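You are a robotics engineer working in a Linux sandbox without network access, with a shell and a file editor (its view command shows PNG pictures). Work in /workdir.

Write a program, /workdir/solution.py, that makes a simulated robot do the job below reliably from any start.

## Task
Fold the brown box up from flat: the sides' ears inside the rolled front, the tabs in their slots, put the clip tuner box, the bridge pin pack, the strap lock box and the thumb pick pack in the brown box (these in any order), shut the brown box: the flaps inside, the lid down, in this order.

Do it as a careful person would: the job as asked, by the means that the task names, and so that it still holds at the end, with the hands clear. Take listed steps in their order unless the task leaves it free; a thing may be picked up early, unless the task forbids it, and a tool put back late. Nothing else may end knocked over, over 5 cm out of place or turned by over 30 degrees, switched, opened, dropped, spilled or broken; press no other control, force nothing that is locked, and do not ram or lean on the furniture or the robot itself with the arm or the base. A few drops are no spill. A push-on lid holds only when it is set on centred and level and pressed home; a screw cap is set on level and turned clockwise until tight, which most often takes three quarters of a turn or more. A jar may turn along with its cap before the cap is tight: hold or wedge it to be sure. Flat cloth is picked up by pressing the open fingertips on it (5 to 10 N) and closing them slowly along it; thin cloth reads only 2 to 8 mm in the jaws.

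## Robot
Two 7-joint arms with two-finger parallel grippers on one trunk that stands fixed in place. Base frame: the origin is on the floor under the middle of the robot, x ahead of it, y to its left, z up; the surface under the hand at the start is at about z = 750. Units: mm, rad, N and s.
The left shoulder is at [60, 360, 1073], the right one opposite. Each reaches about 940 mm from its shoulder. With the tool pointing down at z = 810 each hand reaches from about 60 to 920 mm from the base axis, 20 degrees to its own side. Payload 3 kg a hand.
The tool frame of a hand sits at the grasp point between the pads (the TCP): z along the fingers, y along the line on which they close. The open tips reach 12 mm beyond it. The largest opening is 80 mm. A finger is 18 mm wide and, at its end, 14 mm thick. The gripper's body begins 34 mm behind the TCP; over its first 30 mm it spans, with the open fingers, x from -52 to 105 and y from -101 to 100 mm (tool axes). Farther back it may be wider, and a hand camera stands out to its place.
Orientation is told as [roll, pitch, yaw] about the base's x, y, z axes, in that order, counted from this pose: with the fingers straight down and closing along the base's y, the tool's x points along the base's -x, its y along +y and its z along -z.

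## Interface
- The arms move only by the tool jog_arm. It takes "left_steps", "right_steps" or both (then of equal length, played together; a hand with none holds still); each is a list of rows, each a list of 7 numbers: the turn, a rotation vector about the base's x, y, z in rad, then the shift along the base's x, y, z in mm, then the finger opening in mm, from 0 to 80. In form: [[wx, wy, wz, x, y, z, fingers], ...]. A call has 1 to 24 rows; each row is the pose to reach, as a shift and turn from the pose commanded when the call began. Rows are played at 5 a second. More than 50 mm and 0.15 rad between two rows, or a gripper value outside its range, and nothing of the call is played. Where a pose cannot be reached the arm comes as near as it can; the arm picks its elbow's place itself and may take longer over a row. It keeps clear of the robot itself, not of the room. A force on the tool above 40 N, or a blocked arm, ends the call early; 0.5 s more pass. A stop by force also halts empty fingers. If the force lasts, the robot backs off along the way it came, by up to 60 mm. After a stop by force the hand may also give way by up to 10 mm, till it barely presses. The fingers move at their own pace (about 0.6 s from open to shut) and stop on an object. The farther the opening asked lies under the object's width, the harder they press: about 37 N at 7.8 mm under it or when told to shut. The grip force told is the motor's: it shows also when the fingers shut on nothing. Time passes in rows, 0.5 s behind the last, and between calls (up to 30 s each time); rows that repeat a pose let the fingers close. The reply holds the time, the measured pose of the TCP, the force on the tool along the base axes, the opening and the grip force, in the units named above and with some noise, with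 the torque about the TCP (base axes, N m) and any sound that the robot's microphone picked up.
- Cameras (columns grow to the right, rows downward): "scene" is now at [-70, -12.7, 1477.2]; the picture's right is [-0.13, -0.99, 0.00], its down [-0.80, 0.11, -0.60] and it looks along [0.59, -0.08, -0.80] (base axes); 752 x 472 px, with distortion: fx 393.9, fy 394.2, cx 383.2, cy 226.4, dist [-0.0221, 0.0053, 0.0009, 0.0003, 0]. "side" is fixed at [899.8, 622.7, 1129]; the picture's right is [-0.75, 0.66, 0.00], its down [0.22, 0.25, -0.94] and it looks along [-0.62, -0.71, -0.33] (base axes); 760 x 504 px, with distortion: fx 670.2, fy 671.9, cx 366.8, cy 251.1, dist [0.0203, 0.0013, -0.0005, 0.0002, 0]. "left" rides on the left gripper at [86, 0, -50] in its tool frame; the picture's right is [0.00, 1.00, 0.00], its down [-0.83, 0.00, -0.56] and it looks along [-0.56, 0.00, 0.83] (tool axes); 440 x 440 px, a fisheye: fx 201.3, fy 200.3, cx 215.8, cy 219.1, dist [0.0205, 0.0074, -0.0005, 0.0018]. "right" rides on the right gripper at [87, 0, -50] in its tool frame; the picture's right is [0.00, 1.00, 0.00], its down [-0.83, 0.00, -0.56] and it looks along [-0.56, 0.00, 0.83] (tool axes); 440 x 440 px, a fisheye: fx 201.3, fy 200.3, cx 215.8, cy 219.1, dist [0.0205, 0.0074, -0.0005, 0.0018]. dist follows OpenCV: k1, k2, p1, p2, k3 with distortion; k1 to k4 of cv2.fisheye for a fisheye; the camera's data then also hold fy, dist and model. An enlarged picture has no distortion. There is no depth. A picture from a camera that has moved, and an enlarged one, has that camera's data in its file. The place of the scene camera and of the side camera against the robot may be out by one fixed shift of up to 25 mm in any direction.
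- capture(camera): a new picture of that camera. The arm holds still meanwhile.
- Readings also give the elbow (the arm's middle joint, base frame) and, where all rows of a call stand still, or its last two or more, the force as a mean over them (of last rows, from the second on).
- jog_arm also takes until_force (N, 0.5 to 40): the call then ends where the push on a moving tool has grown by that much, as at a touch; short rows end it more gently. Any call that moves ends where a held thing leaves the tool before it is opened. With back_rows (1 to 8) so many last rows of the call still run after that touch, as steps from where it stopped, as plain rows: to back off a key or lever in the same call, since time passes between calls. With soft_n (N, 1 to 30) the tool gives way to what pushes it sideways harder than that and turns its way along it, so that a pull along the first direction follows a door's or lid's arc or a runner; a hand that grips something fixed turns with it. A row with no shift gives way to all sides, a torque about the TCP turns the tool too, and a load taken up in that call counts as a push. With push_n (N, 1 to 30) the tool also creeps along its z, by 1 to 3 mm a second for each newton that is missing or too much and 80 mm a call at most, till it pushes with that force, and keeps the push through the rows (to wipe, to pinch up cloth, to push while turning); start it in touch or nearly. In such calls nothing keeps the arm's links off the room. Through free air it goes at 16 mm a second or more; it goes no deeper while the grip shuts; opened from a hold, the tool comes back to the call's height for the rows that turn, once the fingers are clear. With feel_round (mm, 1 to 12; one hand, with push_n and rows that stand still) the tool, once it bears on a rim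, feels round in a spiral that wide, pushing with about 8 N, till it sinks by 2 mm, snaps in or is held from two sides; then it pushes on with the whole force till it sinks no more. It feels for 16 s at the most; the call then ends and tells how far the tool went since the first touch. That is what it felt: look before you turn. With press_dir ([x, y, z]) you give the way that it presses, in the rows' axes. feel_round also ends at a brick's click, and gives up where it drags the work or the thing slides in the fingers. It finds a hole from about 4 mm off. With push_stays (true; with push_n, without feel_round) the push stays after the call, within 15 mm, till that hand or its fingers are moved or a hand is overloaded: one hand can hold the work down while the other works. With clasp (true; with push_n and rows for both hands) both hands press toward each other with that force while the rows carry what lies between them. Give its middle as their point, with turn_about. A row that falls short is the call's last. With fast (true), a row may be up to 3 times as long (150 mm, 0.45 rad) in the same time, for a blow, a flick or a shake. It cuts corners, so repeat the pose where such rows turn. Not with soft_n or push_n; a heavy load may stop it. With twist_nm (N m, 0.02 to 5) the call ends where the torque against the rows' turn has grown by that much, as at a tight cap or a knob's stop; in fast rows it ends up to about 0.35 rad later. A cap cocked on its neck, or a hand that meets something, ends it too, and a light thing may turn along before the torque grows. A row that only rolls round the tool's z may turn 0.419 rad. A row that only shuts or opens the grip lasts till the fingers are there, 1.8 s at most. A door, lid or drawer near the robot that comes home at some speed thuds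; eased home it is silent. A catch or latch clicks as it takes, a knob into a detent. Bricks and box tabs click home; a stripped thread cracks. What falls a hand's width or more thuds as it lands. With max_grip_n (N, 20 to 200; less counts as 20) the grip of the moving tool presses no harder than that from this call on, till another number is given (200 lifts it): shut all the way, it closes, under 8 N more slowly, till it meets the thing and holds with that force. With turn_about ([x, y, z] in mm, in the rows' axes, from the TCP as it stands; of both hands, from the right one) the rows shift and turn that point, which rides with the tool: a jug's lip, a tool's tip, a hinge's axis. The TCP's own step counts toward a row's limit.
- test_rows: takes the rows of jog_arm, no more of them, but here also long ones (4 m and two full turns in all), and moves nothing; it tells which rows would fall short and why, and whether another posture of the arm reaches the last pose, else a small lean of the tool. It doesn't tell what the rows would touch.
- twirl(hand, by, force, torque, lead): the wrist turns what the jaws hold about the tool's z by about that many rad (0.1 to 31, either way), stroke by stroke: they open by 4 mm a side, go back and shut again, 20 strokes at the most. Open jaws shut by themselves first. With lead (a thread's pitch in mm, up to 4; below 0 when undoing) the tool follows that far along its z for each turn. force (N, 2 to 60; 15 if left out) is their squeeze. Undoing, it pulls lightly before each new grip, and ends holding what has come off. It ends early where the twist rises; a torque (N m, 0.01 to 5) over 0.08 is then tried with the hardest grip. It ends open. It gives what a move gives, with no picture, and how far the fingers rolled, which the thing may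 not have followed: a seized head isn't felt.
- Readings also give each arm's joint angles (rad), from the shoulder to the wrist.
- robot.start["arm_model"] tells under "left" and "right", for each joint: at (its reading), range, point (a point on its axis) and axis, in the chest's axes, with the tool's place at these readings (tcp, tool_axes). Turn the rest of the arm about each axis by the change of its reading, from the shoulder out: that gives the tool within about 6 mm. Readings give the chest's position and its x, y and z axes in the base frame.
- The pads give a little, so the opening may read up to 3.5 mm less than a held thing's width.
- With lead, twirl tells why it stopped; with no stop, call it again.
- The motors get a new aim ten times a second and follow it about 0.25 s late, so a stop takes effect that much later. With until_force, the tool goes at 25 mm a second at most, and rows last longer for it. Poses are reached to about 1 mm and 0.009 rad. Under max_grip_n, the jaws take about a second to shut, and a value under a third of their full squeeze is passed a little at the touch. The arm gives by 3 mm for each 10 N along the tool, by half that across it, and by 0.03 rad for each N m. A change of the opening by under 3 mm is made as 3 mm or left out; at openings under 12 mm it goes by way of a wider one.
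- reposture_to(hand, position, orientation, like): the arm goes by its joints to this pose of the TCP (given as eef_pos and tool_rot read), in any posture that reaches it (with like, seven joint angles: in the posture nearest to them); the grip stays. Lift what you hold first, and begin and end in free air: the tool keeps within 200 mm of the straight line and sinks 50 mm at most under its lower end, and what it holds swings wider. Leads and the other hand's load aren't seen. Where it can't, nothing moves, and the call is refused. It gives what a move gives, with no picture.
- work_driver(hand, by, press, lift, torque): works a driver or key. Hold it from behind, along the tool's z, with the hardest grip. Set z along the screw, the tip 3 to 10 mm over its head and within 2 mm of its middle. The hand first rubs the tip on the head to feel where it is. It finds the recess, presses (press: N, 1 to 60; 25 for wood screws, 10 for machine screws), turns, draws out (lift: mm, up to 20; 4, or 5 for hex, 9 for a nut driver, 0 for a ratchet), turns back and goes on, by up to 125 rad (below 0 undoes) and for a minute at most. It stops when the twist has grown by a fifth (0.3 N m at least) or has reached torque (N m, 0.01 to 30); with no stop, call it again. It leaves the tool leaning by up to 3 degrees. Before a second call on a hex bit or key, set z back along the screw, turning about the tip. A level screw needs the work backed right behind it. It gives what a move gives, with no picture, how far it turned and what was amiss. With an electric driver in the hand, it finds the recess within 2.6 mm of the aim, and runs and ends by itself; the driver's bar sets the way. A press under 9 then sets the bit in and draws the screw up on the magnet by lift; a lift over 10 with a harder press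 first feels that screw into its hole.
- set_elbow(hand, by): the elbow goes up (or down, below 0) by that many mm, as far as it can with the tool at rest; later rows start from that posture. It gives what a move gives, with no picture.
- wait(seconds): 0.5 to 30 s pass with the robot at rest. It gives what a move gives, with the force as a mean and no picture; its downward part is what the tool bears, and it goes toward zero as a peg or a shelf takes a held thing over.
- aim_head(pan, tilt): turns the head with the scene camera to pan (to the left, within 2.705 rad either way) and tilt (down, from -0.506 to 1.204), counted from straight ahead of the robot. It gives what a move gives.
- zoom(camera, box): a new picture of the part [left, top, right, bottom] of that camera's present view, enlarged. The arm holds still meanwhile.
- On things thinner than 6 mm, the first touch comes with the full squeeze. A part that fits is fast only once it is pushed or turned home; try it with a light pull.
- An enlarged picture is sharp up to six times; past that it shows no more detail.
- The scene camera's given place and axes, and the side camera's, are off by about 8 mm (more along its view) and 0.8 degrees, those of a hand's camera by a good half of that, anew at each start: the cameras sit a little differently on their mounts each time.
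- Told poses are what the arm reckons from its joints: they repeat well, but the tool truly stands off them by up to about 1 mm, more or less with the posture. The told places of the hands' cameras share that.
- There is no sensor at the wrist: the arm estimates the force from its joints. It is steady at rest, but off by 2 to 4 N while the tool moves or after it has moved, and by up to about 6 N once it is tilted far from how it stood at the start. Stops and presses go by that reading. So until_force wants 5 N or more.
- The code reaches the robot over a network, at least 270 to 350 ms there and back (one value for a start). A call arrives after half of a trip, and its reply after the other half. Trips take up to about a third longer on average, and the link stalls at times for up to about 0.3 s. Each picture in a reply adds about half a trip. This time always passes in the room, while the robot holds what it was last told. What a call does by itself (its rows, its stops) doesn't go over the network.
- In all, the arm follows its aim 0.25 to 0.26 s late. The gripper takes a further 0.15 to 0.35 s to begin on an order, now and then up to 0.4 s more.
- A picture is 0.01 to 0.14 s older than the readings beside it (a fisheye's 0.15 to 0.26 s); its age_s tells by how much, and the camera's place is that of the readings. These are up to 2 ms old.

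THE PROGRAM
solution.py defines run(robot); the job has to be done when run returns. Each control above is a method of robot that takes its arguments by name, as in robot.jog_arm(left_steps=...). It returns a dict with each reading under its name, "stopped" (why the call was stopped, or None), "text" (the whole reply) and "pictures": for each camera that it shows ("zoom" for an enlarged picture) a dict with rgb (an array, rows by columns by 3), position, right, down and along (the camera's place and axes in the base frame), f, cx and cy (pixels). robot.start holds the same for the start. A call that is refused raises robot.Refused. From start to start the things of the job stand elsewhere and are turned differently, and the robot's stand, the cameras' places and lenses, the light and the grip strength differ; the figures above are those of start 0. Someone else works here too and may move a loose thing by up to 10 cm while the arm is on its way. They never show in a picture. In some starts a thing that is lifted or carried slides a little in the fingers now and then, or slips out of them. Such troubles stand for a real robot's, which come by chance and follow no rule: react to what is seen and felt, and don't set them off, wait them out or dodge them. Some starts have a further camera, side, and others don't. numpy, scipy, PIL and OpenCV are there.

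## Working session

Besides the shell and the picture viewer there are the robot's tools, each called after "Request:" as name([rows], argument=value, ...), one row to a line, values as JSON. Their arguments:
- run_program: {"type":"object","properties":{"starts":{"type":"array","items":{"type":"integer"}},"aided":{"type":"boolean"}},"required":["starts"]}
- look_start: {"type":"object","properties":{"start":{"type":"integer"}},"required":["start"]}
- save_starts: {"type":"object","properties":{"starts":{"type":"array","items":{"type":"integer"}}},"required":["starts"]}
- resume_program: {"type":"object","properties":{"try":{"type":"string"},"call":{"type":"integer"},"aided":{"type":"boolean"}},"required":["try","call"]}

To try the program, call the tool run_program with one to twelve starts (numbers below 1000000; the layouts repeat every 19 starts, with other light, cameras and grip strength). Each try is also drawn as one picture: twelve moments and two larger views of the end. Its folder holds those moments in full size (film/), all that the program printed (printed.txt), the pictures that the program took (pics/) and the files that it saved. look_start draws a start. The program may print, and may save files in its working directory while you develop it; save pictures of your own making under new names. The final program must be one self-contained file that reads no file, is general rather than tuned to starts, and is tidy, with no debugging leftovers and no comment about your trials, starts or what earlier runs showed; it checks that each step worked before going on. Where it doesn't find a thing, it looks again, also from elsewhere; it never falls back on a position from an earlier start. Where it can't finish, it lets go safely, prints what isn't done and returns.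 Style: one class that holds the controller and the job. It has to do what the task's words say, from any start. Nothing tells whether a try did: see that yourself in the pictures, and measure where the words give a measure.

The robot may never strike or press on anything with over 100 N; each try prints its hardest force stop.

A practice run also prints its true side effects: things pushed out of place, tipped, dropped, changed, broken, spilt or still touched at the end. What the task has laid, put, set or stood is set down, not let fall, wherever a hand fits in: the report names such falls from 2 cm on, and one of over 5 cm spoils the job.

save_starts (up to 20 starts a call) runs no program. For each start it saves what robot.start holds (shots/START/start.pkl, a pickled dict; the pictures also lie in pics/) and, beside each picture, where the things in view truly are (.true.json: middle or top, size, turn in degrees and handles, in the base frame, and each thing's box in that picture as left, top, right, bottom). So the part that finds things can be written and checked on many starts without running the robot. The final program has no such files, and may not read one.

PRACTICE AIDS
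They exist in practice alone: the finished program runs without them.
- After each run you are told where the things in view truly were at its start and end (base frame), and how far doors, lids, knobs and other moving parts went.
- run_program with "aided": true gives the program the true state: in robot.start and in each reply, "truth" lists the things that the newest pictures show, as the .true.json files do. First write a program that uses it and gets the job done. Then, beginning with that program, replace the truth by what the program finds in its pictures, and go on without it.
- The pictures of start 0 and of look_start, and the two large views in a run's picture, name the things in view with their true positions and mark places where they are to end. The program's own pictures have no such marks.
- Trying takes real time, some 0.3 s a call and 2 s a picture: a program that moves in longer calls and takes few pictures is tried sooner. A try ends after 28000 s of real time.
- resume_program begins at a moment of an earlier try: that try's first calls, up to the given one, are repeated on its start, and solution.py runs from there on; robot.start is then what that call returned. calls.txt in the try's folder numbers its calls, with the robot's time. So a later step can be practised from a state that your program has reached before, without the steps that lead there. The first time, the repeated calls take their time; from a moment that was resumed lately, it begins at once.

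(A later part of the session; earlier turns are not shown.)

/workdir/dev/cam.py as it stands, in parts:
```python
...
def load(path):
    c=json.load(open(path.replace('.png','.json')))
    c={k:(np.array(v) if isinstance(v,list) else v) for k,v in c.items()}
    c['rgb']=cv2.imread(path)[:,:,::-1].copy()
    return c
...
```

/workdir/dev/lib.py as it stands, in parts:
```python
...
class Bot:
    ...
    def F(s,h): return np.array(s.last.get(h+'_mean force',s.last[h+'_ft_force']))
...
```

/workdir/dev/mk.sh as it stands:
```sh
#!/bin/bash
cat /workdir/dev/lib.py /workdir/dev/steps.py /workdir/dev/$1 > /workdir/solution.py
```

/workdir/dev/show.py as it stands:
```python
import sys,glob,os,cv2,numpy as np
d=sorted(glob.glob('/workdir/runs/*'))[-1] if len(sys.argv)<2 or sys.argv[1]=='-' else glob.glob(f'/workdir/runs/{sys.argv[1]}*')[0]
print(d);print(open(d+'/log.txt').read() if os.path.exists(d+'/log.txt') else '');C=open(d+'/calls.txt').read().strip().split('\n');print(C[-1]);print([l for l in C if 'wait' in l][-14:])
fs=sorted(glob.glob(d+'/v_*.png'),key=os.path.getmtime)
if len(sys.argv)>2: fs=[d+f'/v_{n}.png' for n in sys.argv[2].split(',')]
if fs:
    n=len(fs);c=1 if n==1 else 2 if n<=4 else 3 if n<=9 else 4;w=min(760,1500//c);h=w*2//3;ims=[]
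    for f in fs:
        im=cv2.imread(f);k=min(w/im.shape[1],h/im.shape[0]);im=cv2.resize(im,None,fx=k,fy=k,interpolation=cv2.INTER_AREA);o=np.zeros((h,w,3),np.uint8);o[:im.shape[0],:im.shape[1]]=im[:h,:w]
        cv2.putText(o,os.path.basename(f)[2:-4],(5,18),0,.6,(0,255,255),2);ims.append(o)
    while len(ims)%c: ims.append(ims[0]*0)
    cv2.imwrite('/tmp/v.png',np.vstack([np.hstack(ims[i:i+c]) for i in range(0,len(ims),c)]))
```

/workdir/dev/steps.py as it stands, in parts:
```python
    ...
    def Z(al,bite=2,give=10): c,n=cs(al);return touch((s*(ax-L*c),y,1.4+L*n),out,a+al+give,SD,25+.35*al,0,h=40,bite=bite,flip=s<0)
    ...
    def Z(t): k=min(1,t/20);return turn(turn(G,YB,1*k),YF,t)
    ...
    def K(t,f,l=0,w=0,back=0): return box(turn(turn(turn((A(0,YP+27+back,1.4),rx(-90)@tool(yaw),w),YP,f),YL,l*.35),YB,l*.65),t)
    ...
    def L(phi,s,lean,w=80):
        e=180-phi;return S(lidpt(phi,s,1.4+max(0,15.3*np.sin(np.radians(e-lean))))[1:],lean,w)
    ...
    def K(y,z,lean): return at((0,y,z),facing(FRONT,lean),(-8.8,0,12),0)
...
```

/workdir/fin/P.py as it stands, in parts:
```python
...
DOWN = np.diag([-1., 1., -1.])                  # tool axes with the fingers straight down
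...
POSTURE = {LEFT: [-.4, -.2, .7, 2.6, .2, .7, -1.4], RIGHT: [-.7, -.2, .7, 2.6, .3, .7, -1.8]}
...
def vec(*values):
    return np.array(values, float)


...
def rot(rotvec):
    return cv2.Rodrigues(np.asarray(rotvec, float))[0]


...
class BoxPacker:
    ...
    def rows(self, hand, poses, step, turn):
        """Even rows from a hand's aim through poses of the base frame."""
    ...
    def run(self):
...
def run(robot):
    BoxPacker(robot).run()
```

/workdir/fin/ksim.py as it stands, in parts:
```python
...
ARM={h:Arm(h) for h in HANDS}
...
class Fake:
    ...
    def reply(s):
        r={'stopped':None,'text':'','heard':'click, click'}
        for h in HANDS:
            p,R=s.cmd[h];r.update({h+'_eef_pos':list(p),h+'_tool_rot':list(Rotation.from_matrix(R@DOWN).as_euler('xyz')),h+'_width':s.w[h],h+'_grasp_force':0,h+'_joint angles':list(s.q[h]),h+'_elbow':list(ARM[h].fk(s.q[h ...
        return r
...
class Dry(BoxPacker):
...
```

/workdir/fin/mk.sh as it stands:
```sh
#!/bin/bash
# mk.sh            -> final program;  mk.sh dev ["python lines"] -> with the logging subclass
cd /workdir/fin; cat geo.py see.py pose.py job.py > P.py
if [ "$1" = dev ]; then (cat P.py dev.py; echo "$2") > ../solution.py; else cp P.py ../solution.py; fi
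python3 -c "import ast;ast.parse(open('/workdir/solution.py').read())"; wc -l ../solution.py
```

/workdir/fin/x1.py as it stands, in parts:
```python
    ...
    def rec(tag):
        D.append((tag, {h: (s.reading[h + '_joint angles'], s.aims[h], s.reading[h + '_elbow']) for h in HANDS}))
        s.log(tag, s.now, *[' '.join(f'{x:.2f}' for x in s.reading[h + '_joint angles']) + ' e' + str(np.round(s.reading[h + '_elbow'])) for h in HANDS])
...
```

```bash
cd /workdir/fin; cat dev.py; cat ksim.py; cat show.py; cat x1.py
```

```text
# ================================================================ development only
import glob, pickle, time, traceback, json
cv2.setNumThreads(1)
AB = lambda n: ''.join(w[0] if len(n.split()) > 1 else w[:2] for w in n.split())


def tname(n):
    n = n.replace('brown box ', '').replace('right ', 'far ').replace('left ', 'near ').replace('lid wing', 'wing')
    return {'front wall': 'front', 'wall top': 'top', 'inner wall': 'inner', 'back wall': 'back', 'lid flap': 'flap'}.get(n, n)


class Spy:
    def __init__(s, robot, job):
        s.r, s.job, s.start, s.Refused = robot, job, robot.start, robot.Refused

    def __getattr__(s, name):
        def call(**kw):
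            try:
                r = getattr(s.r, name)(**kw)
            except s.Refused as e:
                s.job.log('  REFUSED', name, str(e)[:200]); raise
            s.job.saw(name, kw, r)
            return r
        return call


class Dev(BoxPacker):
    STOP = None; SHOTS = ()

    def __init__(s, robot):
        s.f = open('log.txt', 'w'); s.T = {}; s.fresh = set(); s.finished = []; s.hist = {}; s.now = 0; s.peak = {}; s.looks = []; s.pics = []; s.scams = {}; s.n = 0
        start = robot.start
        if 'left_eef_pos' not in start: start = robot.start = robot.wait(seconds=.5)
        super().__init__(Spy(robot, s))
        s.saw('start', {}, start)
        if start['time_s'] > .6:
            key = (start['time_s'], *start['left_eef_pos'], *start['right_eef_pos'])
            for f in sorted(glob.glob('/workdir/runs/*/state.pkl'))[::-1]:
                try: H = pickle.load(open(f, 'rb'))
                except Exception: continue
                k = [k for k in H if np.abs(np.subtract(k, key)).max() < .6]
                if k:
                    s.__dict__.update(H[k[-1]]); s.log('resumed', f[-28:], s.finished[-1:]); s.views = [s.view(h) for h in HANDS]; break
            else: s.log('NO STATE')

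    def log(s, *a):
        print(*[np.round(x, 1) if isinstance(x, (np.ndarray, float)) else x for x in a], file=s.f, flush=True)

    def saw(s, name, kw, r):
        s.now = r.get('time_s', s.now)
        for t in r.get('truth') or []:
            if r.get('pictures'): s.T[tname(t['name'])] = t; s.fresh.add(tname(t['name']))
        for c, p in (r.get('pictures') or {}).items():
            if c in HANDS: s.pics.append((c, {**p, 'rgb': cv2.imencode('.png', p['rgb'])[1]}))
            elif c != 'zoom': s.scams[c] = {**p, 'rgb': np.zeros(p['rgb'].shape[:2] + (0,))}
        for h in HANDS:
            if h + '_ft_force' in r: s.peak[h] = max(s.peak.get(h, 0), np.linalg.norm(r[h + '_ft_force']))
        extra = [l[:170] for l in r['text'].split('\n') if 'out of reach' in l or l.startswith('heard')]
        if r.get('stopped') and not ('until_force' in kw and 'limit' not in r['stopped']): extra.append(r['stopped'][:90])
        if extra:
            where = [f.name + ':' + str(f.lineno) for f in traceback.extract_stack() if f.name not in ('call', 'saw', 'play', 'move', 'travel', 'logged')][-1]
            s.log('  !', s.now, where, *extra)
            if s.box and not extra[0].startswith('heard'): s.hands(r)
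        elif name == 'reposture_to': s.log('  reposture', kw['hand'])

    def hands(s, r=None):
        r = r or s.reading
        s.log('    ', *[f"{h[0]}{np.round(to_frame(s.box, r[h + '_eef_pos'])).astype(int)} w{r[h + '_width']} F{np.round(rz(-s.box['yaw']) @ r[h + '_ft_force']).astype(int)} q{np.round(r[h + '_joint angles'], 1)}" for h in HANDS])

    def shot(s, name, p=(0, 60, 50), half=300):
        c = 'side' if 'side' in s.scams else 'scene'; cam = s.scams[c]; P = to_base(s.box, p)
        u, v = project({**cam, 'axes': np.array([cam['right'], cam['down'], cam['along']]).T}, P)
        k = half * cam['f'] / np.linalg.norm(P - cam['position']); H, W = cam['rgb'].shape[:2]
        s.fresh = set()
        try: r = s.robot.zoom(camera=c, box=[int(max(0, u - k)), int(max(0, v - k * H / W)), int(min(W, u + k)), int(min(H, v + k * H / W))])
        except s.robot.Refused: return
        s.n += 1; cv2.imwrite(f'v_{s.n:02d}{name}.jpg', r['pictures']['zoom']['rgb'][:, :, ::-1])
        b = s.T.get('brown box')
        s.log('  shot', s.n, name, *[f"{AB(n)}={s.T[n]['now']:.0f}" for n in PANELS if n in s.fresh and 'now' in s.T[n]], b and np.round(to_frame(s.box, b['centre'])), b and b['yaw'] - round(s.box['yaw']))

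    def move(s, *a, **k):
        super().move(*a, **k)
        who = traceback.extract_stack()[-2].name
        if who in s.SHOTS: s.shot(who[:9]); s.hands()

    def true_box(s):
        b = s.T.get('brown box')
        if not b or 'brown box' not in s.fresh: return None
        return {'x': b['centre'][0], 'y': b['centre'][1], 'yaw': b['yaw'], **{n: s.T[n]['now'] for n in PANELS if n in s.fresh and 'now' in s.T[n]}}

    def report(s, before, expected):
        t = s.true_box(); x, y, yaw = place_in(s.edge, s.box)
        o = [f'at({x:.0f},{s.box["y"]:.0f},{yaw:.1f})']
        if before: o.append('moved(%.0f,%.0f,%.1f)' % place_in(before, s.box))
        if t: o.append('err(%.1f,%.1f,%.1f)' % place_in(t, s.box))
        o += [f"{AB(n)}={s.box.get(n, 0):.0f}" + (f"/{t[n]:.0f}" if t and n in t else '') for n in PANELS if n in expected or t and n in t and abs(t[n] - s.box.get(n, 0)) > 9]
        s.log('  look', s.now, *o, f'q{LAST[0]:.2f}', 'F%.0f,%.0f' % (s.peak[LEFT], s.peak[RIGHT])); s.peak = {h: 0 for h in HANDS}

    def look(s, expected):
        s.fresh = set(); before = dict(s.box)
        try: super().look(expected)
        finally:
            s.looks.append(dict(pics=s.pics[-2:], before=before, expected=expected, truth=s.true_box(), T=dict(s.T), errors=s.errors, card=s.card, box=dict(s.box))); s.pics = []
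            pickle.dump(s.looks, open('looks.pkl', 'wb')); s.report(before, expected)

    def spot(s, name, views, around=None, reach=300):
        old = s.goods.get(name); ok = super().spot(name, views, around, reach); t = s.T.get(name); g = s.goods.get(name)
        e = t and g and (*place_in({'x': t['centre'][0], 'y': t['centre'][1], 'yaw': 0}, g)[:2], (g['yaw'] - t['yaw'] + 90) % 180 - 90)
        if around is not None or not ok and not old or ok and old and np.hypot(*place_in(old, g)[:2]) > 15 or e and name in s.fresh and np.hypot(*e[:2]) > 8:
            s.log('  spot', AB(name), ok, reach, f'{BEST[0]:.2f}', g and 'at(%.0f,%.0f,%.0f)' % place_in(s.box, g), e and 'err(%.1f,%.1f,%.1f)' % e, '' if name in s.fresh else 'stale')
        BEST[0] = 0
        return ok

    def carry(s, name, target, floor=0):
        if not floor: s.log('  park', AB(name), 'at(%.0f,%.0f,%.0f)' % place_in(s.box, target))
        return super().carry(name, target, floor)

    def survey(s):
        if s.work: return
        super().survey(); s.report(None, {})
        s.log('  edge', np.array(place_in({'x': 0, 'y': 0, 'yaw': s.edge['yaw']}, s.edge)[0]), float(s.edge['yaw']), 'work(%.0f,%.0f)' % (s.work['x'], s.work['y']), len(s.goods))
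        s.mark('survey')

    def mark(s, what):
        s.finished.append(what); l = s.reading = s.robot.wait(seconds=.5)
        s.hist[(l['time_s'], *l['left_eef_pos'], *l['right_eef_pos'])] = pickle.loads(pickle.dumps({k: getattr(s, k) for k in ('aims', 'errors', 'box', 'edge', 'work', 'card', 'goods', 'clicks', 'finished', 'T', 'scams')}))
        pickle.dump(s.hist, open('state.pkl', 'wb')); s.log('MARK', l['time_s'], what)

    def achieve(s, what, done, step, expected=None, attempts=3):
        key = what + ' ' + ','.join(map(str, (expected or {}).values()))
        if key in s.finished: return
        def logged():
            try: step()
            except RuntimeError as e:
                s.log('  TROUBLE', str(e)[:80]); s.hands(); s.shot('trouble'); raise
        super().achieve(what, done, logged, expected, attempts); s.mark(key)
        if s.STOP and s.STOP in what: raise SystemExit


LAST, BEST, _fit, _good = [0], [0], fit_box, find_good
def fit_box(*a, **k):
    r = _fit(*a, **k); LAST[0] = r[2]; return r
def find_good(*a, **k):
    r = _good(*a, **k); BEST[0] = max(BEST[0], r[0]); return r


def run(robot):
    job = Dev(robot)
    try: job.run()
    except SystemExit: pass
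    except Exception: job.log(traceback.format_exc())
    if job.box: job.shot('end')
    job.log('END', job.now, round(time.process_time()))
"""offline kinematic run of the job: joint margins and arm-arm clearance per step"""
import pickle,glob,json,sys,traceback,importlib
import numpy as np,cv2
import P
from P import *
S0=pickle.load(open('/workdir/shots/0/start.pkl','rb'))
EDGE={0:317,1:368,2:290,3:305,4:262,5:217,6:317,7:254,8:358,9:437,10:224,11:311,12:236,13:287,14:263,15:354,17:212,18:231}
class Arm:
    def __init__(s,h):
        s.h=h;m=S0['arm_model'][h];s.rng=np.array(m['range']);g=-1 if h==LEFT else 1;y=SHOULDER[h][1]
        s.pt=vec((60,y,1073),(60,y,1073),(60,y,1389),(142.5,y,1389),(60,y,1773),(60,y,1773),(-28,y,1880));s.ax=vec((0,0,g),(0,1,0),(0,0,g),(0,1,0),(0,0,g),(0,1,0),(0,0,g));s.tcp=vec(-28,y,1980)
        # capsules: link index (after which joint), ends in the zero pose, radius
        C=[(2,(60,0,1169),(60,0,1319),60),(3,(142,-60,1389),(142,60,1389),60),(4,(60,0,1463),(60,0,1563),60),(4,(60,70,1573),(60,90,1713),28),(5,(60,-10,1773),(60,80,1773),50),
           (6,(-28,0,1720),(-28,0,1860),44),(6,(-28,-75,1915),(-28,75,1915),30),(6,(20,0,1905),(70,0,1915),18),(0,(60,0,750),(60,0,1073),70),(1,(60,-60,1073),(60,60,1073),60)]
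        s.caps=[(k,np.linspace(vec(*a),vec(*b),5)+(0,y,0),r) for k,a,b,r in C];s.rad=np.repeat([c[2] for c in s.caps],5)
    def fk(s,q,full=False):
        R=np.eye(3);t=np.zeros(3);O=[];Z=[];F=[]
        for k in range(7):
            O.append(R@s.pt[k]+t);Z.append(R@s.ax[k]);Q=cv2.Rodrigues(s.ax[k]*q[k])[0];t=t+R@(s.pt[k]-Q@s.pt[k]);R=R@Q;F.append((R,t))
        if full: return np.vstack([p@F[k][0].T+F[k][1] for k,p,r in s.caps]),O[3]
        p=R@s.tcp+t;O=np.array(O);Z=np.array(Z);d=(p-O)/300
        return p,R,np.vstack([Z[:,1]*d[:,2]-Z[:,2]*d[:,1],Z[:,2]*d[:,0]-Z[:,0]*d[:,2],Z[:,0]*d[:,1]-Z[:,1]*d[:,0],Z.T])
    def ik(s,q,p,R,n=40,like=None):
        q=np.array(q,float)
        for i in range(n):
            a,Q,J=s.fk(q);e=np.r_[(p-a)/300,cv2.Rodrigues(R@Q.T)[0][:,0]];k=np.linalg.norm(e)
            if k<2e-3 and like is None: break
            for _ in range(2):
                H=J.T@np.linalg.inv(J@J.T+1e-3*np.eye(6));d=H@(e*min(1,.12/k))
                if like is not None and i<n-8: d+=.3*(np.eye(7)-H@J)@(like-q)
                hit=(q+d<s.rng[:,0])|(q+d>s.rng[:,1])
                if not hit.any(): break
                J=J*~hit
            q=np.clip(q+d,*s.rng.T)
        return q,k
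ARM={h:Arm(h) for h in HANDS}
def clearance(q):
    a,b=(ARM[h].fk(q[h],True)[0] for h in HANDS);D=np.linalg.norm(a[:,None]-b[None],axis=2)-ARM[LEFT].rad[:,None]-ARM[RIGHT].rad[None]
    return D.min()
def own(h,q):
    a=ARM[h].fk(q,True)[0];r=ARM[h].rad;return (np.linalg.norm(a[20:40,None]-a[None,40:],axis=2)-r[20:40,None]-r[None,40:]).min()
class Fake:
    class Refused(Exception): pass
    def __init__(s,S):
        s.q={h:np.array(S[h+'_joint angles']) for h in HANDS};s.cmd={h:ARM[h].fk(s.q[h])[:2] for h in HANDS};s.w={h:80 for h in HANDS};s.t=0;s.start=s.reply();s.stat={};s.tag='start';s.nrep=0
    def reply(s):
        r={'stopped':None,'text':'','heard':'click, click'}
        for h in HANDS:
            p,R=s.cmd[h];r.update({h+'_eef_pos':list(p),h+'_tool_rot':list(Rotation.from_matrix(R@DOWN).as_euler('xyz')),h+'_width':s.w[h],h+'_grasp_force':0,h+'_joint angles':list(s.q[h]),h+'_elbow':list(ARM[h].fk(s.q[h],True)[1])})
        return r
    def note(s,err):
        d=s.stat.setdefault(s.tag,{'arms':(999,),'l':(9,),'r':(9,),'own':(999,),'err':(0,),'sing':(9,)});ln=[f.lineno for f in traceback.extract_stack() if f.filename.endswith('P.py') and f.name not in('play','move','travel','enter','grip','release','skim')][-1]
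        d['arms']=min(d['arms'],(round(clearance(s.q)),ln))
        for h in HANDS:
            m=np.minimum(s.q[h]-ARM[h].rng[:,0],ARM[h].rng[:,1]-s.q[h]);d[h[0]]=min(d[h[0]],(round(m.min(),2),int(m.argmin()+1),ln));d['own']=min(d['own'],(round(own(h,s.q[h])),h[0],ln));d['sing']=min(d['sing'],(round(s.q[h][5],2),h[0],ln))
        d['err']=max(d['err'],(round(err*300),ln))
    def jog_arm(s,**k):
        c=dict(s.cmd);rows={h:k[h+'_steps'] for h in HANDS if h+'_steps' in k};n=len(list(rows.values())[0]);s.t+=.85+.2*n;assert n<=24
        last={h:np.zeros(7) for h in rows}
        for i in range(n):
            e=0;moved=False
            for h in rows:
                r=np.array(rows[h][i]);f=3 if k.get('fast') else 1
                assert np.linalg.norm((r-last[h])[3:6])<=50*f and np.linalg.norm(rotvec(rot(r[:3])@rot(last[h][:3]).T))<=.15*f and 0<=r[6]<=80
                moved|=np.abs(r-last[h])[:6].max()>1e-6;last[h]=r
                s.cmd[h]=c[h][0]+r[3:6],rot(r[:3])@c[h][1];s.w[h]=r[6];s.q[h],x=ARM[h].ik(s.q[h],*s.cmd[h]);e=max(e,x)
            if moved: s.note(e)
        return s.reply()
    def reposture_to(s,hand,position,orientation,like):
        s.cmd[hand]=vec(*position),Rotation.from_euler('xyz',orientation).as_matrix()@DOWN;s.q[hand],e=ARM[hand].ik(like,*s.cmd[hand],60,np.array(like));s.t+=4;s.nrep+=1;s.note(e);return s.reply()
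class Dry(BoxPacker):
    def __init__(s,n):
        s.S=pickle.load(open(f'/workdir/shots/{n}/start.pkl','rb'));super().__init__(Fake(s.S));s.n=n;s.fw=None
    def survey(s):
        n=s.n;T={t['name']:t for f in glob.glob(f'/workdir/shots/{n}/pics/*.true.json') for t in json.load(open(f))['things']};f=lambda t:dict(x=t['centre'][0],y=t['centre'][1],yaw=t['yaw'])
        s.box=f(T['brown box']);s.edge=dict(x=EDGE[n],y=s.box['y'],yaw=0) if n in EDGE else frame_at(dict(x=0,y=0,yaw=-44.5),278,398)
        s.true={g:f(T[g]) for g in GOODS};s.goods=dict(s.true);s.work=work_place(s.box,s.edge);s.go_home()
    def look(s,e): s.box.update(e);s.robot.t+=2.5
    def view(s,h): s.robot.t+=.6
    def spot(s,name,*a): s.goods[name]=s.true[name];return True
    def width(s,h): return getattr(s,'fw',None) or 3
    def height(s,h): return .5
    def free_spot(s,good,way):
        spots=[frame_at(s.edge,x,y) for x in range(50,260,15) for y in range(-600,750,15)]
        for spot in sorted(spots,key=lambda p:np.hypot(*place_in(good,p)[:2])):
            patch=grid(spot,np.arange(-32,33,8),np.arange(-44,45,8))
            if not covered(way,patch) and all(np.hypot(*place_in(spot,g)[:2])>75 for g in s.true.values()): return spot
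    def carry(s,name,target,floor=0):
        s.fw=GOODS[name][2];tag=s.robot.tag;s.robot.tag=tag if floor else 'park';h=super().carry(name,target,floor);s.fw=None;s.robot.tag=tag
        s.true[name]={**target,'yaw':target['yaw']+90*(GOODS[name][2]==GOODS[name][0][0])};return h
    def achieve(s,what,done,step,expected=None,attempts=3):
        s.robot.tag=('pack' if 'pack' in what else what.replace('fold the ','').replace('the ','')[:14])+str(list((expected or {'':''}).values())[0]);super().achieve(what,done,step,expected,attempts)
def one(n,verbose=False):
    j=Dry(n);j.run();o=[]
    for tag,d in j.robot.stat.items():
        bad={k:v for k,v in d.items() if verbose or {'arms':v[0]<ARMS,'l':v[0]<.08,'r':v[0]<.08,'own':v[0]<25,'err':v[0]>2,'sing':v[0]<.12}[k]}
        if bad: o.append(tag+': '+' '.join(k+'='+','.join(map(str,v)) for k,v in bad.items()))
    return f"{n} work({j.work['x']:.0f},{j.work['y']:.0f}) t={j.robot.t:.0f} rep={j.robot.nrep}\n   "+'\n   '.join(o)
ARMS=25
if __name__=='__main__':
    import multiprocessing as mp
    v='-v' in sys.argv;L=[int(a) for a in sys.argv[1:] if a!='-v'] or range(19)
    with mp.Pool(2) as p:
        for r in p.starmap(one,[(n,v) for n in L]): print(r)
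"""show.py RUN [start ...] [-t N] [-p pattern]: logs of a batch; montage of shots in /tmp/v.png"""
import sys,glob,os,re,cv2,numpy as np
a=sys.argv[1:];opt={}
for k in('-t','-p','-g'):
    if k in a: i=a.index(k);opt[k]=a[i+1];del a[i:i+2]
run=a[0] if a and a[0]!='-' else sorted(glob.glob('/workdir/runs/*'))[-1].split('/')[-1][:3]
ds=sorted(glob.glob(f'/workdir/runs/{int(run):03d}_*'),key=lambda d:int(d.split('start')[-1]))
if a[1:]: ds=[d for d in ds if d.split('start')[-1] in a[1:]]
fs=[]
for d in ds:
    C={}
    if os.path.exists(d+'/calls.txt'): C={l.split()[1]:l.split()[0] for l in open(d+'/calls.txt') if ' wait' in l}
    L=open(d+'/log.txt').read().rstrip().split('\n') if os.path.exists(d+'/log.txt') else []
    o=[]
    for l in L:
        if l.startswith('MARK'):
            t=l.split()[1];m=f" #{C.get(t,'?')} "+' '.join(l.split()[2:])[:22].replace('fold the ','')
            if o and o[-1].startswith('  look'): o[-1]+=m;continue
            l='MARK'+m
        o.append(l)
    if '-g' in opt: o=[l for l in o if re.search(opt['-g'],l)]
    print('==',d.split('/')[-1]);print('\n'.join(l.replace('  look ',' ') for l in o[-int(opt.get('-t',999)):]))
    fs+=[f for f in sorted(glob.glob(d+'/v_*.jpg')) if re.search(opt.get('-p','.'),os.path.basename(f))]
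if fs:
    fs=fs[:20];n=len(fs);c=1 if n==1 else 2 if n<=4 else 3 if n<=9 else 4;w=min(700,1400//c);h=w*2//3;ims=[]
    for f in fs:
        im=cv2.imread(f);k=min(w/im.shape[1],h/im.shape[0]);im=cv2.resize(im,None,fx=k,fy=k,interpolation=cv2.INTER_AREA);o=np.zeros((h,w,3),np.uint8);o[:im.shape[0],:im.shape[1]]=im[:h,:w]
        cv2.putText(o,f.split('start')[-1][:-4].replace('/v_',' '),(5,18),0,.55,(0,255,255),2);ims.append(o)
    while len(ims)%c: ims.append(ims[0]*0)
    cv2.imwrite('/tmp/v.png',np.vstack([np.hstack(ims[i:i+c]) for i in range(0,len(ims),c)]))

def run(robot):
    s = Dev(robot); s.box = dict(x=450, y=-100, yaw=0); s.edge = dict(s.box); D = []
    def rec(tag):
        D.append((tag, {h: (s.reading[h + '_joint angles'], s.aims[h], s.reading[h + '_elbow']) for h in HANDS}))
        s.log(tag, s.now, *[' '.join(f'{x:.2f}' for x in s.reading[h + '_joint angles']) + ' e' + str(np.round(s.reading[h + '_elbow'])) for h in HANDS])
    def wiggle(tag, n=2):
        P = {h: s.aim(h) for h in HANDS}
        for i in range(n):
            s.move({h: [P[h]] * 10 for h in HANDS}); rec(tag + ' still')
            s.move({h: [shifted(P[h], z=20), P[h]] * 5 for h in HANDS}); rec(tag + ' z20x5')
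        s.move({h: [shifted(P[h], x=80)] for h in HANDS}); rec(tag + ' x80')
        s.move({h: [P[h]] for h in HANDS}); rec(tag + ' back')
    s.travel({h: [HOME[h]] for h in HANDS}); rec('home'); wiggle('h', 1)
    for h in HANDS: s.reading = s.robot.set_elbow(hand=h, by=-80); s.sync(HANDS); s.log(s.reading['text'][:0]); rec('elbow')
    wiggle('e')
    for like in ({LEFT: [1.4, .9, -1.3, 2.5, 1.0, 1.1, -1.5], RIGHT: [-1.4, .9, 1.3, 2.5, -1.0, 1.1, -1]}, {LEFT: [1.5, -.9, -1.6, 2.5, -1.2, 1.1, -.5], RIGHT: [-1.5, -.9, 1.6, 2.5, 1.2, 1.1, -2]}):
        for h in HANDS:
            s.reading = s.robot.reposture_to(hand=h, position=s.reading[h + '_eef_pos'], orientation=s.reading[h + '_tool_rot'], like=like[h]); s.sync(HANDS); rec('rep')
        wiggle('r')
    pickle.dump((D, robot.start['arm_model']), open('q.pkl', 'wb'))
```

```bash
cd /workdir/fin; cat /tmp/c.py; which gcc cc g++ clang; python3 -c "import numba" ; head -c 1500 ../runs/061_start1/calls.txt; ls ../runs/061_start1; python3 show.py 61 -g '!|    l|TROUBLE' | cut -c1-260
```

```text
import sys;sys.path.insert(0,'/workdir/fin')
from ksim import *
def case(box,L,R,ql,qr,tag):
    q={}
    for h,(p,A),q0 in((LEFT,L,ql),(RIGHT,R,qr)):
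        q[h],e=ARM[h].ik(q0,*in_base(box,(vec(*p),A,0))[:2]);print(np.round(q[h],1),round(e,3),np.round(ARM[h].fk(q[h],True)[1]),end=' ')
    print(tag,round(clearance(q)))
F=facing(FAR,16)
case(dict(x=480,y=-86,yaw=2.7),((28,37,17),F),((-53,-7,38),facing(NEAR,21)),[.5,.7,.2,1.8,0,.8,-2.4],[-1.8,-.5,2.5,2.7,-.2,-.2,.9],'hit')
case(dict(x=513,y=-86,yaw=4.4),((27,37,17),F),((-56,-8,40),facing(NEAR,21)),[.5,.8,.2,1.7,0,.9,-2.4],[.1,.4,.4,2.4,-1.7,.3,1.9],'hit')
case(dict(x=543,y=-81,yaw=9),((28,36,17),F),((-50,-8,37),facing(NEAR,21)),[.5,.8,.2,1.6,0,.9,-2.4],[.2,.5,.2,2.3,-1.6,.2,1.8],'hit')
case(dict(x=432,y=-172,yaw=2),((28.4,36.3,17),F),((-42.4,-8.5,27),facing(NEAR,21)),[.2,.8,.7,1.7,-.436,.9,-2.1],[-.5,-.8,1.7,3,2.05,.63,-.4],'ok')
case(dict(x=432,y=-172,yaw=2),((32,263,17),F),((-46.4,218,21.7),facing(NEAR,21)),[-.2,.4,.7,2.3,-.314,.64,-2.4],[-.7,-.9,2,2.5,1.44,.46,.3],'ok')
case(dict(x=445,y=-155,yaw=3),((1.8,60.5,75.7),tool(0,17,BACK)),((0,-92,66),facing(FRONT,12)),[.2,.3,.6,2.3,.57,.26,.1],[-2.1,-.6,2.3,2.3,1.17,.56,-2.5],'touch')
1 0.4 s capture
2 3.6 s jog_arm
3 3.9 s capture
4 4.6 s capture
5 9.0 s jog_arm
6 11.6 s jog_arm
7 14.0 s reposture_to
8 14.4 s capture
9 15.2 s capture
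10 23.6 s wait
11 31.5 s jog_arm
12 31.9 s capture
13 33.7 s jog_arm
14 35.8 s jog_arm
15 38.0 s jog_arm
16 39.3 s jog_arm
17 41.5 s jog_arm
18 45.2 s jog_arm
19 47.3 s jog_arm
20 48.4 s jog_arm
21 50.9 s jog_arm
22 51.2 s capture
23 51.9 s capture
24 57.0 s jog_arm
25 58.8 s jog_arm
26 59.2 s zoom
27 61.1 s jog_arm
28 62.8 s jog_arm
29 64.9 s jog_arm
30 65.3 s capture
31 66.0 s capture
32 71.3 s jog_arm
33 73.2 s jog_arm
34 74.4 s jog_arm
35 76.8 s jog_arm
36 78.2 s jog_arm
37 79.9 s jog_arm
38 82.1 s jog_arm
39 82.5 s capture
40 83.2 s capture
41 85.1 s wait
42 92.0 s jog_arm
43 93.6 s jog_arm
44 95.9 s jog_arm
45 99.0 s jog_arm
46 100.7 s jog_arm
47 103.2 s jog_arm
48 106.2 s jog_arm
49 106.6 s capture
50 107.2 s capture
51 109.2 s wait
52 110.6 s wait
53 117.3 s jog_arm
54 118.8 s jog_arm
55 121.3 s jog_arm
56 124.3 s jog_arm
57 126.6 s jog_arm
58 128.3 s jog_arm
59 130.3 s jog_arm
60 133.0 s jog_arm
61 133.4 s capture
62 134.0 s capture
63 136.1 s wait
64 142.4 s jog_arm
65 143.9 s jog_arm
66 146.4 s jog_arm
67 149.3 s jog_arm
68 151.2 s jog_arm
69 152.4 s jog_arm
70 154.5 s jog_arm
71 157.4 s jog_arm
72 157.8 s capture
73 158.5 s capture
74 160.6 s wait
75 166.1 s jog_arm
76 167.6 s jog_arm
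77 170.0 s jog_arm
78 173.4 s jog_arm
79 175.6 s jog_arm
80 177.3 s jog_arm
81 180.0 s jog_arm
82 183.5 s jog_arm
83 183.8 s capturcalls.txt
film
film.png
log.txt
looks.pkl
pics
printed.txt
solution.py
state.pkl
v_01trouble.jpg
v_02trouble.jpg
v_03trouble.jpg
v_04trouble.jpg
v_05end.jpg
== 061_start0
  ! 285.1 fold:951 right hand out of reach, approached as far as the arm can: row 3 (row 3: joint 4, 6 at its end (1 is at the shoulder); short by 19.0 mm and 0.017 rad)
     l[26 39 28] w79.7 F[ 2 -1  2] q[ 0.5  0.9  0.4  1.6 -0.1  0.9 -2.2] r[-130   -7   55] w39.7 F[-1  1  1] q[ 0.1  0.3  0.8  3.   1.  -0.6 -0.2]
  TROUBLE out of reach
     l[26 39 28] w79.7 F[ 2 -1  2] q[ 0.5  0.9  0.4  1.6 -0.1  0.9 -2.2] r[-130   -7   55] w39.7 F[-1  1  1] q[ 0.1  0.3  0.8  3.   1.  -0.6 -0.2]
  ! 291.8 go_home:671 right hand out of reach, approached as far as the arm can: row 2 (row 2: joint 5, 6 at its end (1 is at the shoulder); short by 5.0 mm and 0.017 rad)
     l[ 70 297 167] w79.7 F[0 0 0] q[ 0.2  0.1  0.3  2.4 -0.   0.6 -1.8] r[-78 -77 138] w39.7 F[-1  1  0] q[-0.5  0.2  0.9  2.4  2.8 -0.6 -2.6]
  ! 293.3 let_go:685 right hand out of reach, approached as far as the arm can: row 1 (row 1: joint 5, 6 at its end (1 is at the shoulder); short by 12.0 mm and 0.0 rad)
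     l[ 69 297 181] w79.7 F[-1 -1  1] q[ 0.2  0.1  0.3  2.4 -0.   0.7 -1.8] r[-79 -77 140] w79.7 F[1 0 0] q[-0.5  0.2  0.9  2.4  2.9 -0.6 -2.6]
== 061_start1
  ! 58.8 skim:853 stopped in row 5 (right hand): the force on the tool passed its limit at 40 N (the reading
     l[ 80 336  13] w0.0 F[ 2  0 -1] q[ 0.2  0.5  0.   2.3 -0.   0.3 -1.4] r[  89 -168   12] w0.0 F[ 1 -1  3] q[-0.1  0.5  0.3  2.3 -0.4  0.4 -1. ]
  TROUBLE stopped in row 5 (right hand): the force on the tool passed its limit at 40 N (t
     l[ 80 336  13] w0.0 F[ 2  0 -1] q[ 0.2  0.5  0.   2.3 -0.   0.3 -1.4] r[  89 -168   12] w0.0 F[ 1 -1  3] q[-0.1  0.5  0.3  2.3 -0.4  0.4 -1. ]
  ! 294.3 fold:952 right hand out of reach, approached as far as the arm can: row 11 (row 11: the arm would meet the other arm; short by 8.0 mm and 0.0 rad)
     l[28 37 17] w79.9 F[ 1  1 18] q[ 0.5  0.7  0.2  1.8  0.   0.8 -2.4] r[-53  -7  38] w39.6 F[-6 -1  3] q[-1.8 -0.5  2.5  2.7 -0.2 -0.2  0.9]
  TROUBLE out of reach
     l[28 37 17] w79.9 F[ 1  1 18] q[ 0.5  0.7  0.2  1.8  0.   0.8 -2.4] r[-53  -7  38] w39.6 F[-6 -1  3] q[-1.8 -0.5  2.5  2.7 -0.2 -0.2  0.9]
  ! 317.8 fold:952 right hand out of reach, approached as far as the arm can: row 8 (row 8: the arm would meet the other arm; short by 4.0 mm and 0.0 rad)
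     l[27 37 17] w79.9 F[ 0  1 16] q[ 0.5  0.8  0.2  1.7  0.   0.9 -2.4] r[-56  -8  40] w39.9 F[-5 -2  2] q[ 0.1  0.4  0.4  2.4 -1.7  0.3  1.9]
  TROUBLE out of reach
     l[27 37 17] w79.9 F[ 0  1 16] q[ 0.5  0.8  0.2  1.7  0.   0.9 -2.4] r[-56  -8  40] w39.9 F[-5 -2  2] q[ 0.1  0.4  0.4  2.4 -1.7  0.3  1.9]
  ! 338.4 fold:952 right hand out of reach, approached as far as the arm can: row 9 (row 9: the arm would meet the other arm; short by 5.0 mm and 0.0 rad)
     l[28 36 17] w79.9 F[ 2  1 16] q[ 0.5  0.8  0.2  1.6  0.   0.9 -2.4] r[-50  -8  37] w39.6 F[-8 -3  4] q[ 0.2  0.5  0.2  2.3 -1.6  0.2  1.8]
  TROUBLE out of reach
     l[28 36 17] w79.9 F[ 2  1 16] q[ 0.5  0.8  0.2  1.6  0.   0.9 -2.4] r[-50  -8  37] w39.6 F[-8 -3  4] q[ 0.2  0.5  0.2  2.3 -1.6  0.2  1.8]
== 061_start6
  ! 62.0 skim:852 left hand out of reach, approached as far as the arm can: row 3 (row 3: joint 4 at its end (1 is at the shoulder); short by 19.0 mm and 0.035 rad)
     l[  8 336 109] w0.0 F[-2  0  1] q[-0.7 -1.3  1.5  3.   1.5  1.3 -1.8] r[  90 -168   72] w0.0 F[ 1  3 -2] q[-0.2  0.6  0.6  2.  -0.6  0.7 -1.2]
  TROUBLE out of reach
     l[  8 336 109] w0.0 F[-2  0  1] q[-0.7 -1.3  1.5  3.   1.5  1.3 -1.8] r[  90 -168   72] w0.0 F[ 1  3 -2] q[-0.2  0.6  0.6  2.  -0.6  0.7 -1.2]
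  ! 65.7 go_home:670 left hand out of reach, approached as far as the arm can: row 3 (row 3: the arm would meet the robot's body; short by 35.0 mm and 0.0 rad)
     l[  9 345 156] w0.0 F[-1 -1  2] q[-0.7 -1.7  1.4  3.   1.4  1.7 -1.9] r[  89 -168  116] w0.0 F[2 1 0] q[-0.3  0.5  0.7  2.1 -0.5  0.7 -1.3]
  ! 68.9 go_home:670 left hand out of reach, approached as far as the arm can: row 4 (row 4: joint 2, 4 at its end (1 is at the shoulder); short by 29.0 mm and 0.0 rad)
     l[ 16 394 215] w0.0 F[ 0 -2  1] q[-0.9 -1.7  1.1  3.   1.1  1.8 -2.1] r[  90 -168  162] w0.0 F[0 2 1] q[-0.3  0.4  0.8  2.1 -0.4  0.8 -1.3]which: no gcc in (/usr/local/sbin:/usr/local/bin:/usr/sbin:/usr/bin:/sbin:/bin)
which: no cc in (/usr/local/sbin:/usr/local/bin:/usr/sbin:/usr/bin:/sbin:/bin)
which: no g++ in (/usr/local/sbin:/usr/local/bin:/usr/sbin:/usr/bin:/sbin:/bin)
which: no clang in (/usr/local/sbin:/usr/local/bin:/usr/sbin:/usr/bin:/sbin:/bin)
Traceback (most recent call last):
  File "<string>", line 1, in <module>
    import numba
ModuleNotFoundError: No module named 'numba'
```

```bash
cd /workdir/fin; ./mk.sh dev; cat > kb.py <<'EOF'
"""batch kinematics: record the rows of every step, then try postures"""
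import ksim,sys,pickle
from ksim import *
class Rec(Fake):
    def __init__(s,S): super().__init__(S);s.rec={}
    def jog_arm(s,**k):
        c=dict(s.cmd);rows={h:k[h+'_steps'] for h in HANDS if h+'_steps' in k};n=len(list(rows.values())[0]);L=s.rec.setdefault(s.tag,[dict(s.cmd)])
        for i in range(n):
            old=dict(s.cmd)
            for h in rows:
                r=np.array(rows[h][i]);s.cmd[h]=c[h][0]+r[3:6],rot(r[:3])@c[h][1]
            if any(np.abs(old[h][0]-s.cmd[h][0]).max()>1e-3 or np.abs(old[h][1]-s.cmd[h][1]).max()>1e-5 for h in HANDS): L.append(dict(s.cmd))
        return s.reply()
    def reposture_to(s,hand,position,orientation,like):
        s.cmd[hand]=vec(*position),Rotation.from_euler('xyz',orientation).as_matrix()@DOWN;return s.reply()
def record(n):
    ksim.Fake=Rec;j=Dry(n);j.run();return j.robot.rec
def skew(a): return np.array([[0,-a[2],a[1]],[a[2],0,-a[0]],[-a[1],a[0],0]])
def bfk(A,q,frames=False):
    N=len(q);R=np.tile(np.eye(3),(N,1,1));t=np.zeros((N,3));O=[];Z=[];F=[]
    for k in range(7):
        O.append(R@A.pt[k]+t);Z.append(R@A.ax[k]);K=skew(A.ax[k]);Q=np.eye(3)+np.sin(q[:,k])[:,None,None]*K+(1-np.cos(q[:,k]))[:,None,None]*(K@K)
        R2=R@Q;t=O[-1]-R2@A.pt[k];R=R2;F.append((R,t))
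    p=R@A.tcp+t;O=np.stack(O,1);Z=np.stack(Z,1)
    if frames: return p,R,O,F
    return p,R,np.concatenate([np.cross(Z,(p[:,None]-O)/300),Z],2).transpose(0,2,1)
def bik(A,q,p,R,n=8,like=None,pull=.3):
    for i in range(n):
        a,Q,J=bfk(A,q);D=R@Q.transpose(0,2,1);w=np.stack([D[:,2,1]-D[:,1,2],D[:,0,2]-D[:,2,0],D[:,1,0]-D[:,0,1]],1)/2
        e=np.concatenate([(p-a)/300,w],1);k=np.linalg.norm(e,axis=1)
        if np.median(k)<1e-3 and np.percentile(k,80)<3e-3 and like is None: break
        for _ in range(2):
            H=J.transpose(0,2,1)@np.linalg.inv(J@J.transpose(0,2,1)+1e-3*np.eye(6));d=(H@(e*np.minimum(1,.2/(k+1e-9))[:,None])[...,None])[...,0]
            if like is not None and i<n-6: d+=pull*((np.eye(7)-H@J)@(like-q)[...,None])[...,0]
            hit=(q+d<A.rng[:,0])|(q+d>A.rng[:,1])
            if not hit.any(): break
            J=J*~hit[:,None]
        q=np.clip(q+d,*A.rng.T)
    return q,k
if __name__=='__main__':
    import multiprocessing as mp
    with mp.Pool(2) as p: pickle.dump(p.map(record,range(19)),open('/tmp/rec.pkl','wb'))
EOF
time python3 kb.py; python3 - <<'EOF'
import sys;sys.path.insert(0,'/workdir/fin')
from kb import *
D=pickle.load(open('/tmp/rec.pkl','rb'))
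print({k:len(v) for k,v in D[0].items()})
np.set_printoptions(precision=2,suppress=True,linewidth=150)
for h in HANDS:
    A=ARM[h];p,R=D[6]['near side44'][0][h];print(h,p)
    # walk the null space
    for q0 in (POSTURE[h],):
        q=bik(A,np.array([q0]),p[None],R[None],40)[0]
        for sg in(1,-1):
            x=q.copy();prev=None
            for i in range(61):
                J=bfk(A,x)[2][0];n=np.linalg.svd(J)[2][-1]
                n=n*sg*np.sign(n[0]) if prev is None else n*np.sign(n@prev)
                prev=n
                if i%5==0:
                    O=bfk(A,x,True)[2][0];print(sg,i,x[0],O[3].round(),(O[5]-p).round())
                x,k=bik(A,x+.1*n,p[None],R[None],5)
                if (np.minimum(x[0]-A.rng[:,0],A.rng[:,1]-x[0])<.02).any(): break
EOF
```

```text
1366 ../solution.py
{'start': 9, 'park': 64, 'bring blank to': 45, 'near side44': 44, 'push blank bac': 25, 'far side16': 51, 'far side50': 46, 'far wing18': 52, 'near wing18': 52, 'near wing and 88': 81, 'near side and 82': 78, 'near front ear84': 66, 'front18': 40, 'roll front in90': 86, 'near back ear 85': 66, 'flap62': 59, 'pack': 170, 'raise lid12': 39, 'shut lid89': 71}
left [449. 359. 942.]
1 0 [-0.47 -0.29  0.51  2.73  0.22  0.68 -1.73] [  59.  314. 1396.] [-87. -14. 207.]
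1 5 [-0.16 -0.26  0.17  2.73  0.07  0.67 -1.62] [  59.  346. 1399.] [-88.  -4. 207.]
1 10 [ 0.16 -0.26 -0.17  2.73 -0.07  0.67 -1.52] [  59.  374. 1399.] [-88.   5. 207.]
1 15 [ 0.48 -0.29 -0.51  2.73 -0.22  0.68 -1.41] [  59.  406. 1396.] [-87.  15. 207.]
1 20 [ 0.78 -0.36 -0.82  2.72 -0.41  0.72 -1.27] [  59.  446. 1388.] [-84.  26. 207.]
1 25 [ 1.03 -0.51 -1.09  2.7  -0.64  0.8  -1.1 ] [  61.  501. 1368.] [-78.  40. 207.]
1 30 [ 1.21 -0.74 -1.27  2.67 -0.9   0.97 -0.92] [  64.  571. 1322.] [-70.  53. 207.]
1 35 [ 1.32 -1.05 -1.35  2.63 -1.12  1.22 -0.77] [  73.  637. 1246.] [-62.  63. 207.]
1 40 [ 1.41 -1.39 -1.36  2.61 -1.3   1.52 -0.68] [  90.  677. 1147.] [-55.  68. 207.]
-1 0 [-0.47 -0.29  0.51  2.73  0.22  0.68 -1.73] [  59.  314. 1396.] [-87. -14. 207.]
-1 5 [-0.77 -0.36  0.83  2.72  0.41  0.72 -1.87] [  59.  274. 1388.] [-84. -26. 207.]
-1 10 [-1.02 -0.51  1.09  2.7   0.64  0.8  -2.04] [  60.  219. 1368.] [-79. -39. 207.]
-1 15 [-1.2  -0.74  1.27  2.67  0.9   0.97 -2.22] [  63.  149. 1322.] [-70. -53. 207.]
-1 20 [-1.32 -1.05  1.35  2.63  1.12  1.22 -2.36] [  72.   83. 1246.] [-62. -63. 207.]
-1 25 [-1.4  -1.39  1.36  2.61  1.3   1.52 -2.46] [  88.   43. 1147.] [-56. -68. 207.]
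right [ 449. -221.  942.]
1 0 [-0.54 -0.3   0.92  2.65  0.37  0.71 -1.49] [  55. -281. 1390.] [-88.  -7. 207.]
1 5 [-0.23 -0.22  0.6   2.66  0.2   0.68 -1.37] [  67. -314. 1396.] [-86. -17. 207.]
1 10 [ 0.1  -0.19  0.25  2.66  0.08  0.67 -1.28] [  76. -338. 1398.] [-84. -25. 207.]
1 15 [ 0.43 -0.19 -0.09  2.66 -0.03  0.67 -1.21] [  83. -358. 1399.] [-82. -31. 207.]
1 20 [ 0.77 -0.21 -0.44  2.66 -0.14  0.68 -1.13] [  91. -379. 1398.] [-79. -38. 207.]
1 25 [ 1.09 -0.26 -0.77  2.65 -0.28  0.69 -1.02] [ 100. -407. 1394.] [-75. -46. 207.]
1 30 [ 1.37 -0.36 -1.07  2.64 -0.48  0.74 -0.88] [ 116. -449. 1382.] [-68. -56. 207.]
1 35 [ 1.57 -0.57 -1.28  2.61 -0.74  0.86 -0.69] [ 140. -510. 1352.] [-56. -68. 207.]
1 40 [ 1.7  -0.85 -1.37  2.58 -1.    1.07 -0.51] [ 169. -576. 1293.] [-43. -77. 207.]
1 45 [ 1.78 -1.18 -1.39  2.55 -1.21  1.35 -0.39] [ 198. -625. 1206.] [-34. -81. 207.]
1 50 [ 1.85 -1.53 -1.37  2.53 -1.38  1.65 -0.32] [ 224. -641. 1103.] [-28. -83. 207.]
-1 0 [-0.54 -0.3   0.92  2.65  0.37  0.71 -1.49] [  55. -281. 1390.] [-88.  -7. 207.]
-1 5 [-0.79 -0.45  1.18  2.63  0.6   0.79 -1.67] [  38. -229. 1371.] [-88.   8. 207.]
-1 10 [-0.95 -0.69  1.34  2.59  0.87  0.95 -1.85] [  17. -161. 1328.] [-84.  25. 207.]
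-1 15 [-1.05 -1.01  1.39  2.56  1.1   1.2  -2.  ] [   1.  -95. 1255.] [-80.  37. 207.]
-1 20 [-1.12 -1.34  1.39  2.54  1.29  1.49 -2.1 ] [   1.  -50. 1159.] [-76.  45. 207.]
-1 25 [-1.2  -1.69  1.35  2.53  1.46  1.8  -2.15] [  19.  -36. 1054.] [-74.  48. 207.]
real	0m17.803s
user	0m31.432s
sys	0m1.920s
```

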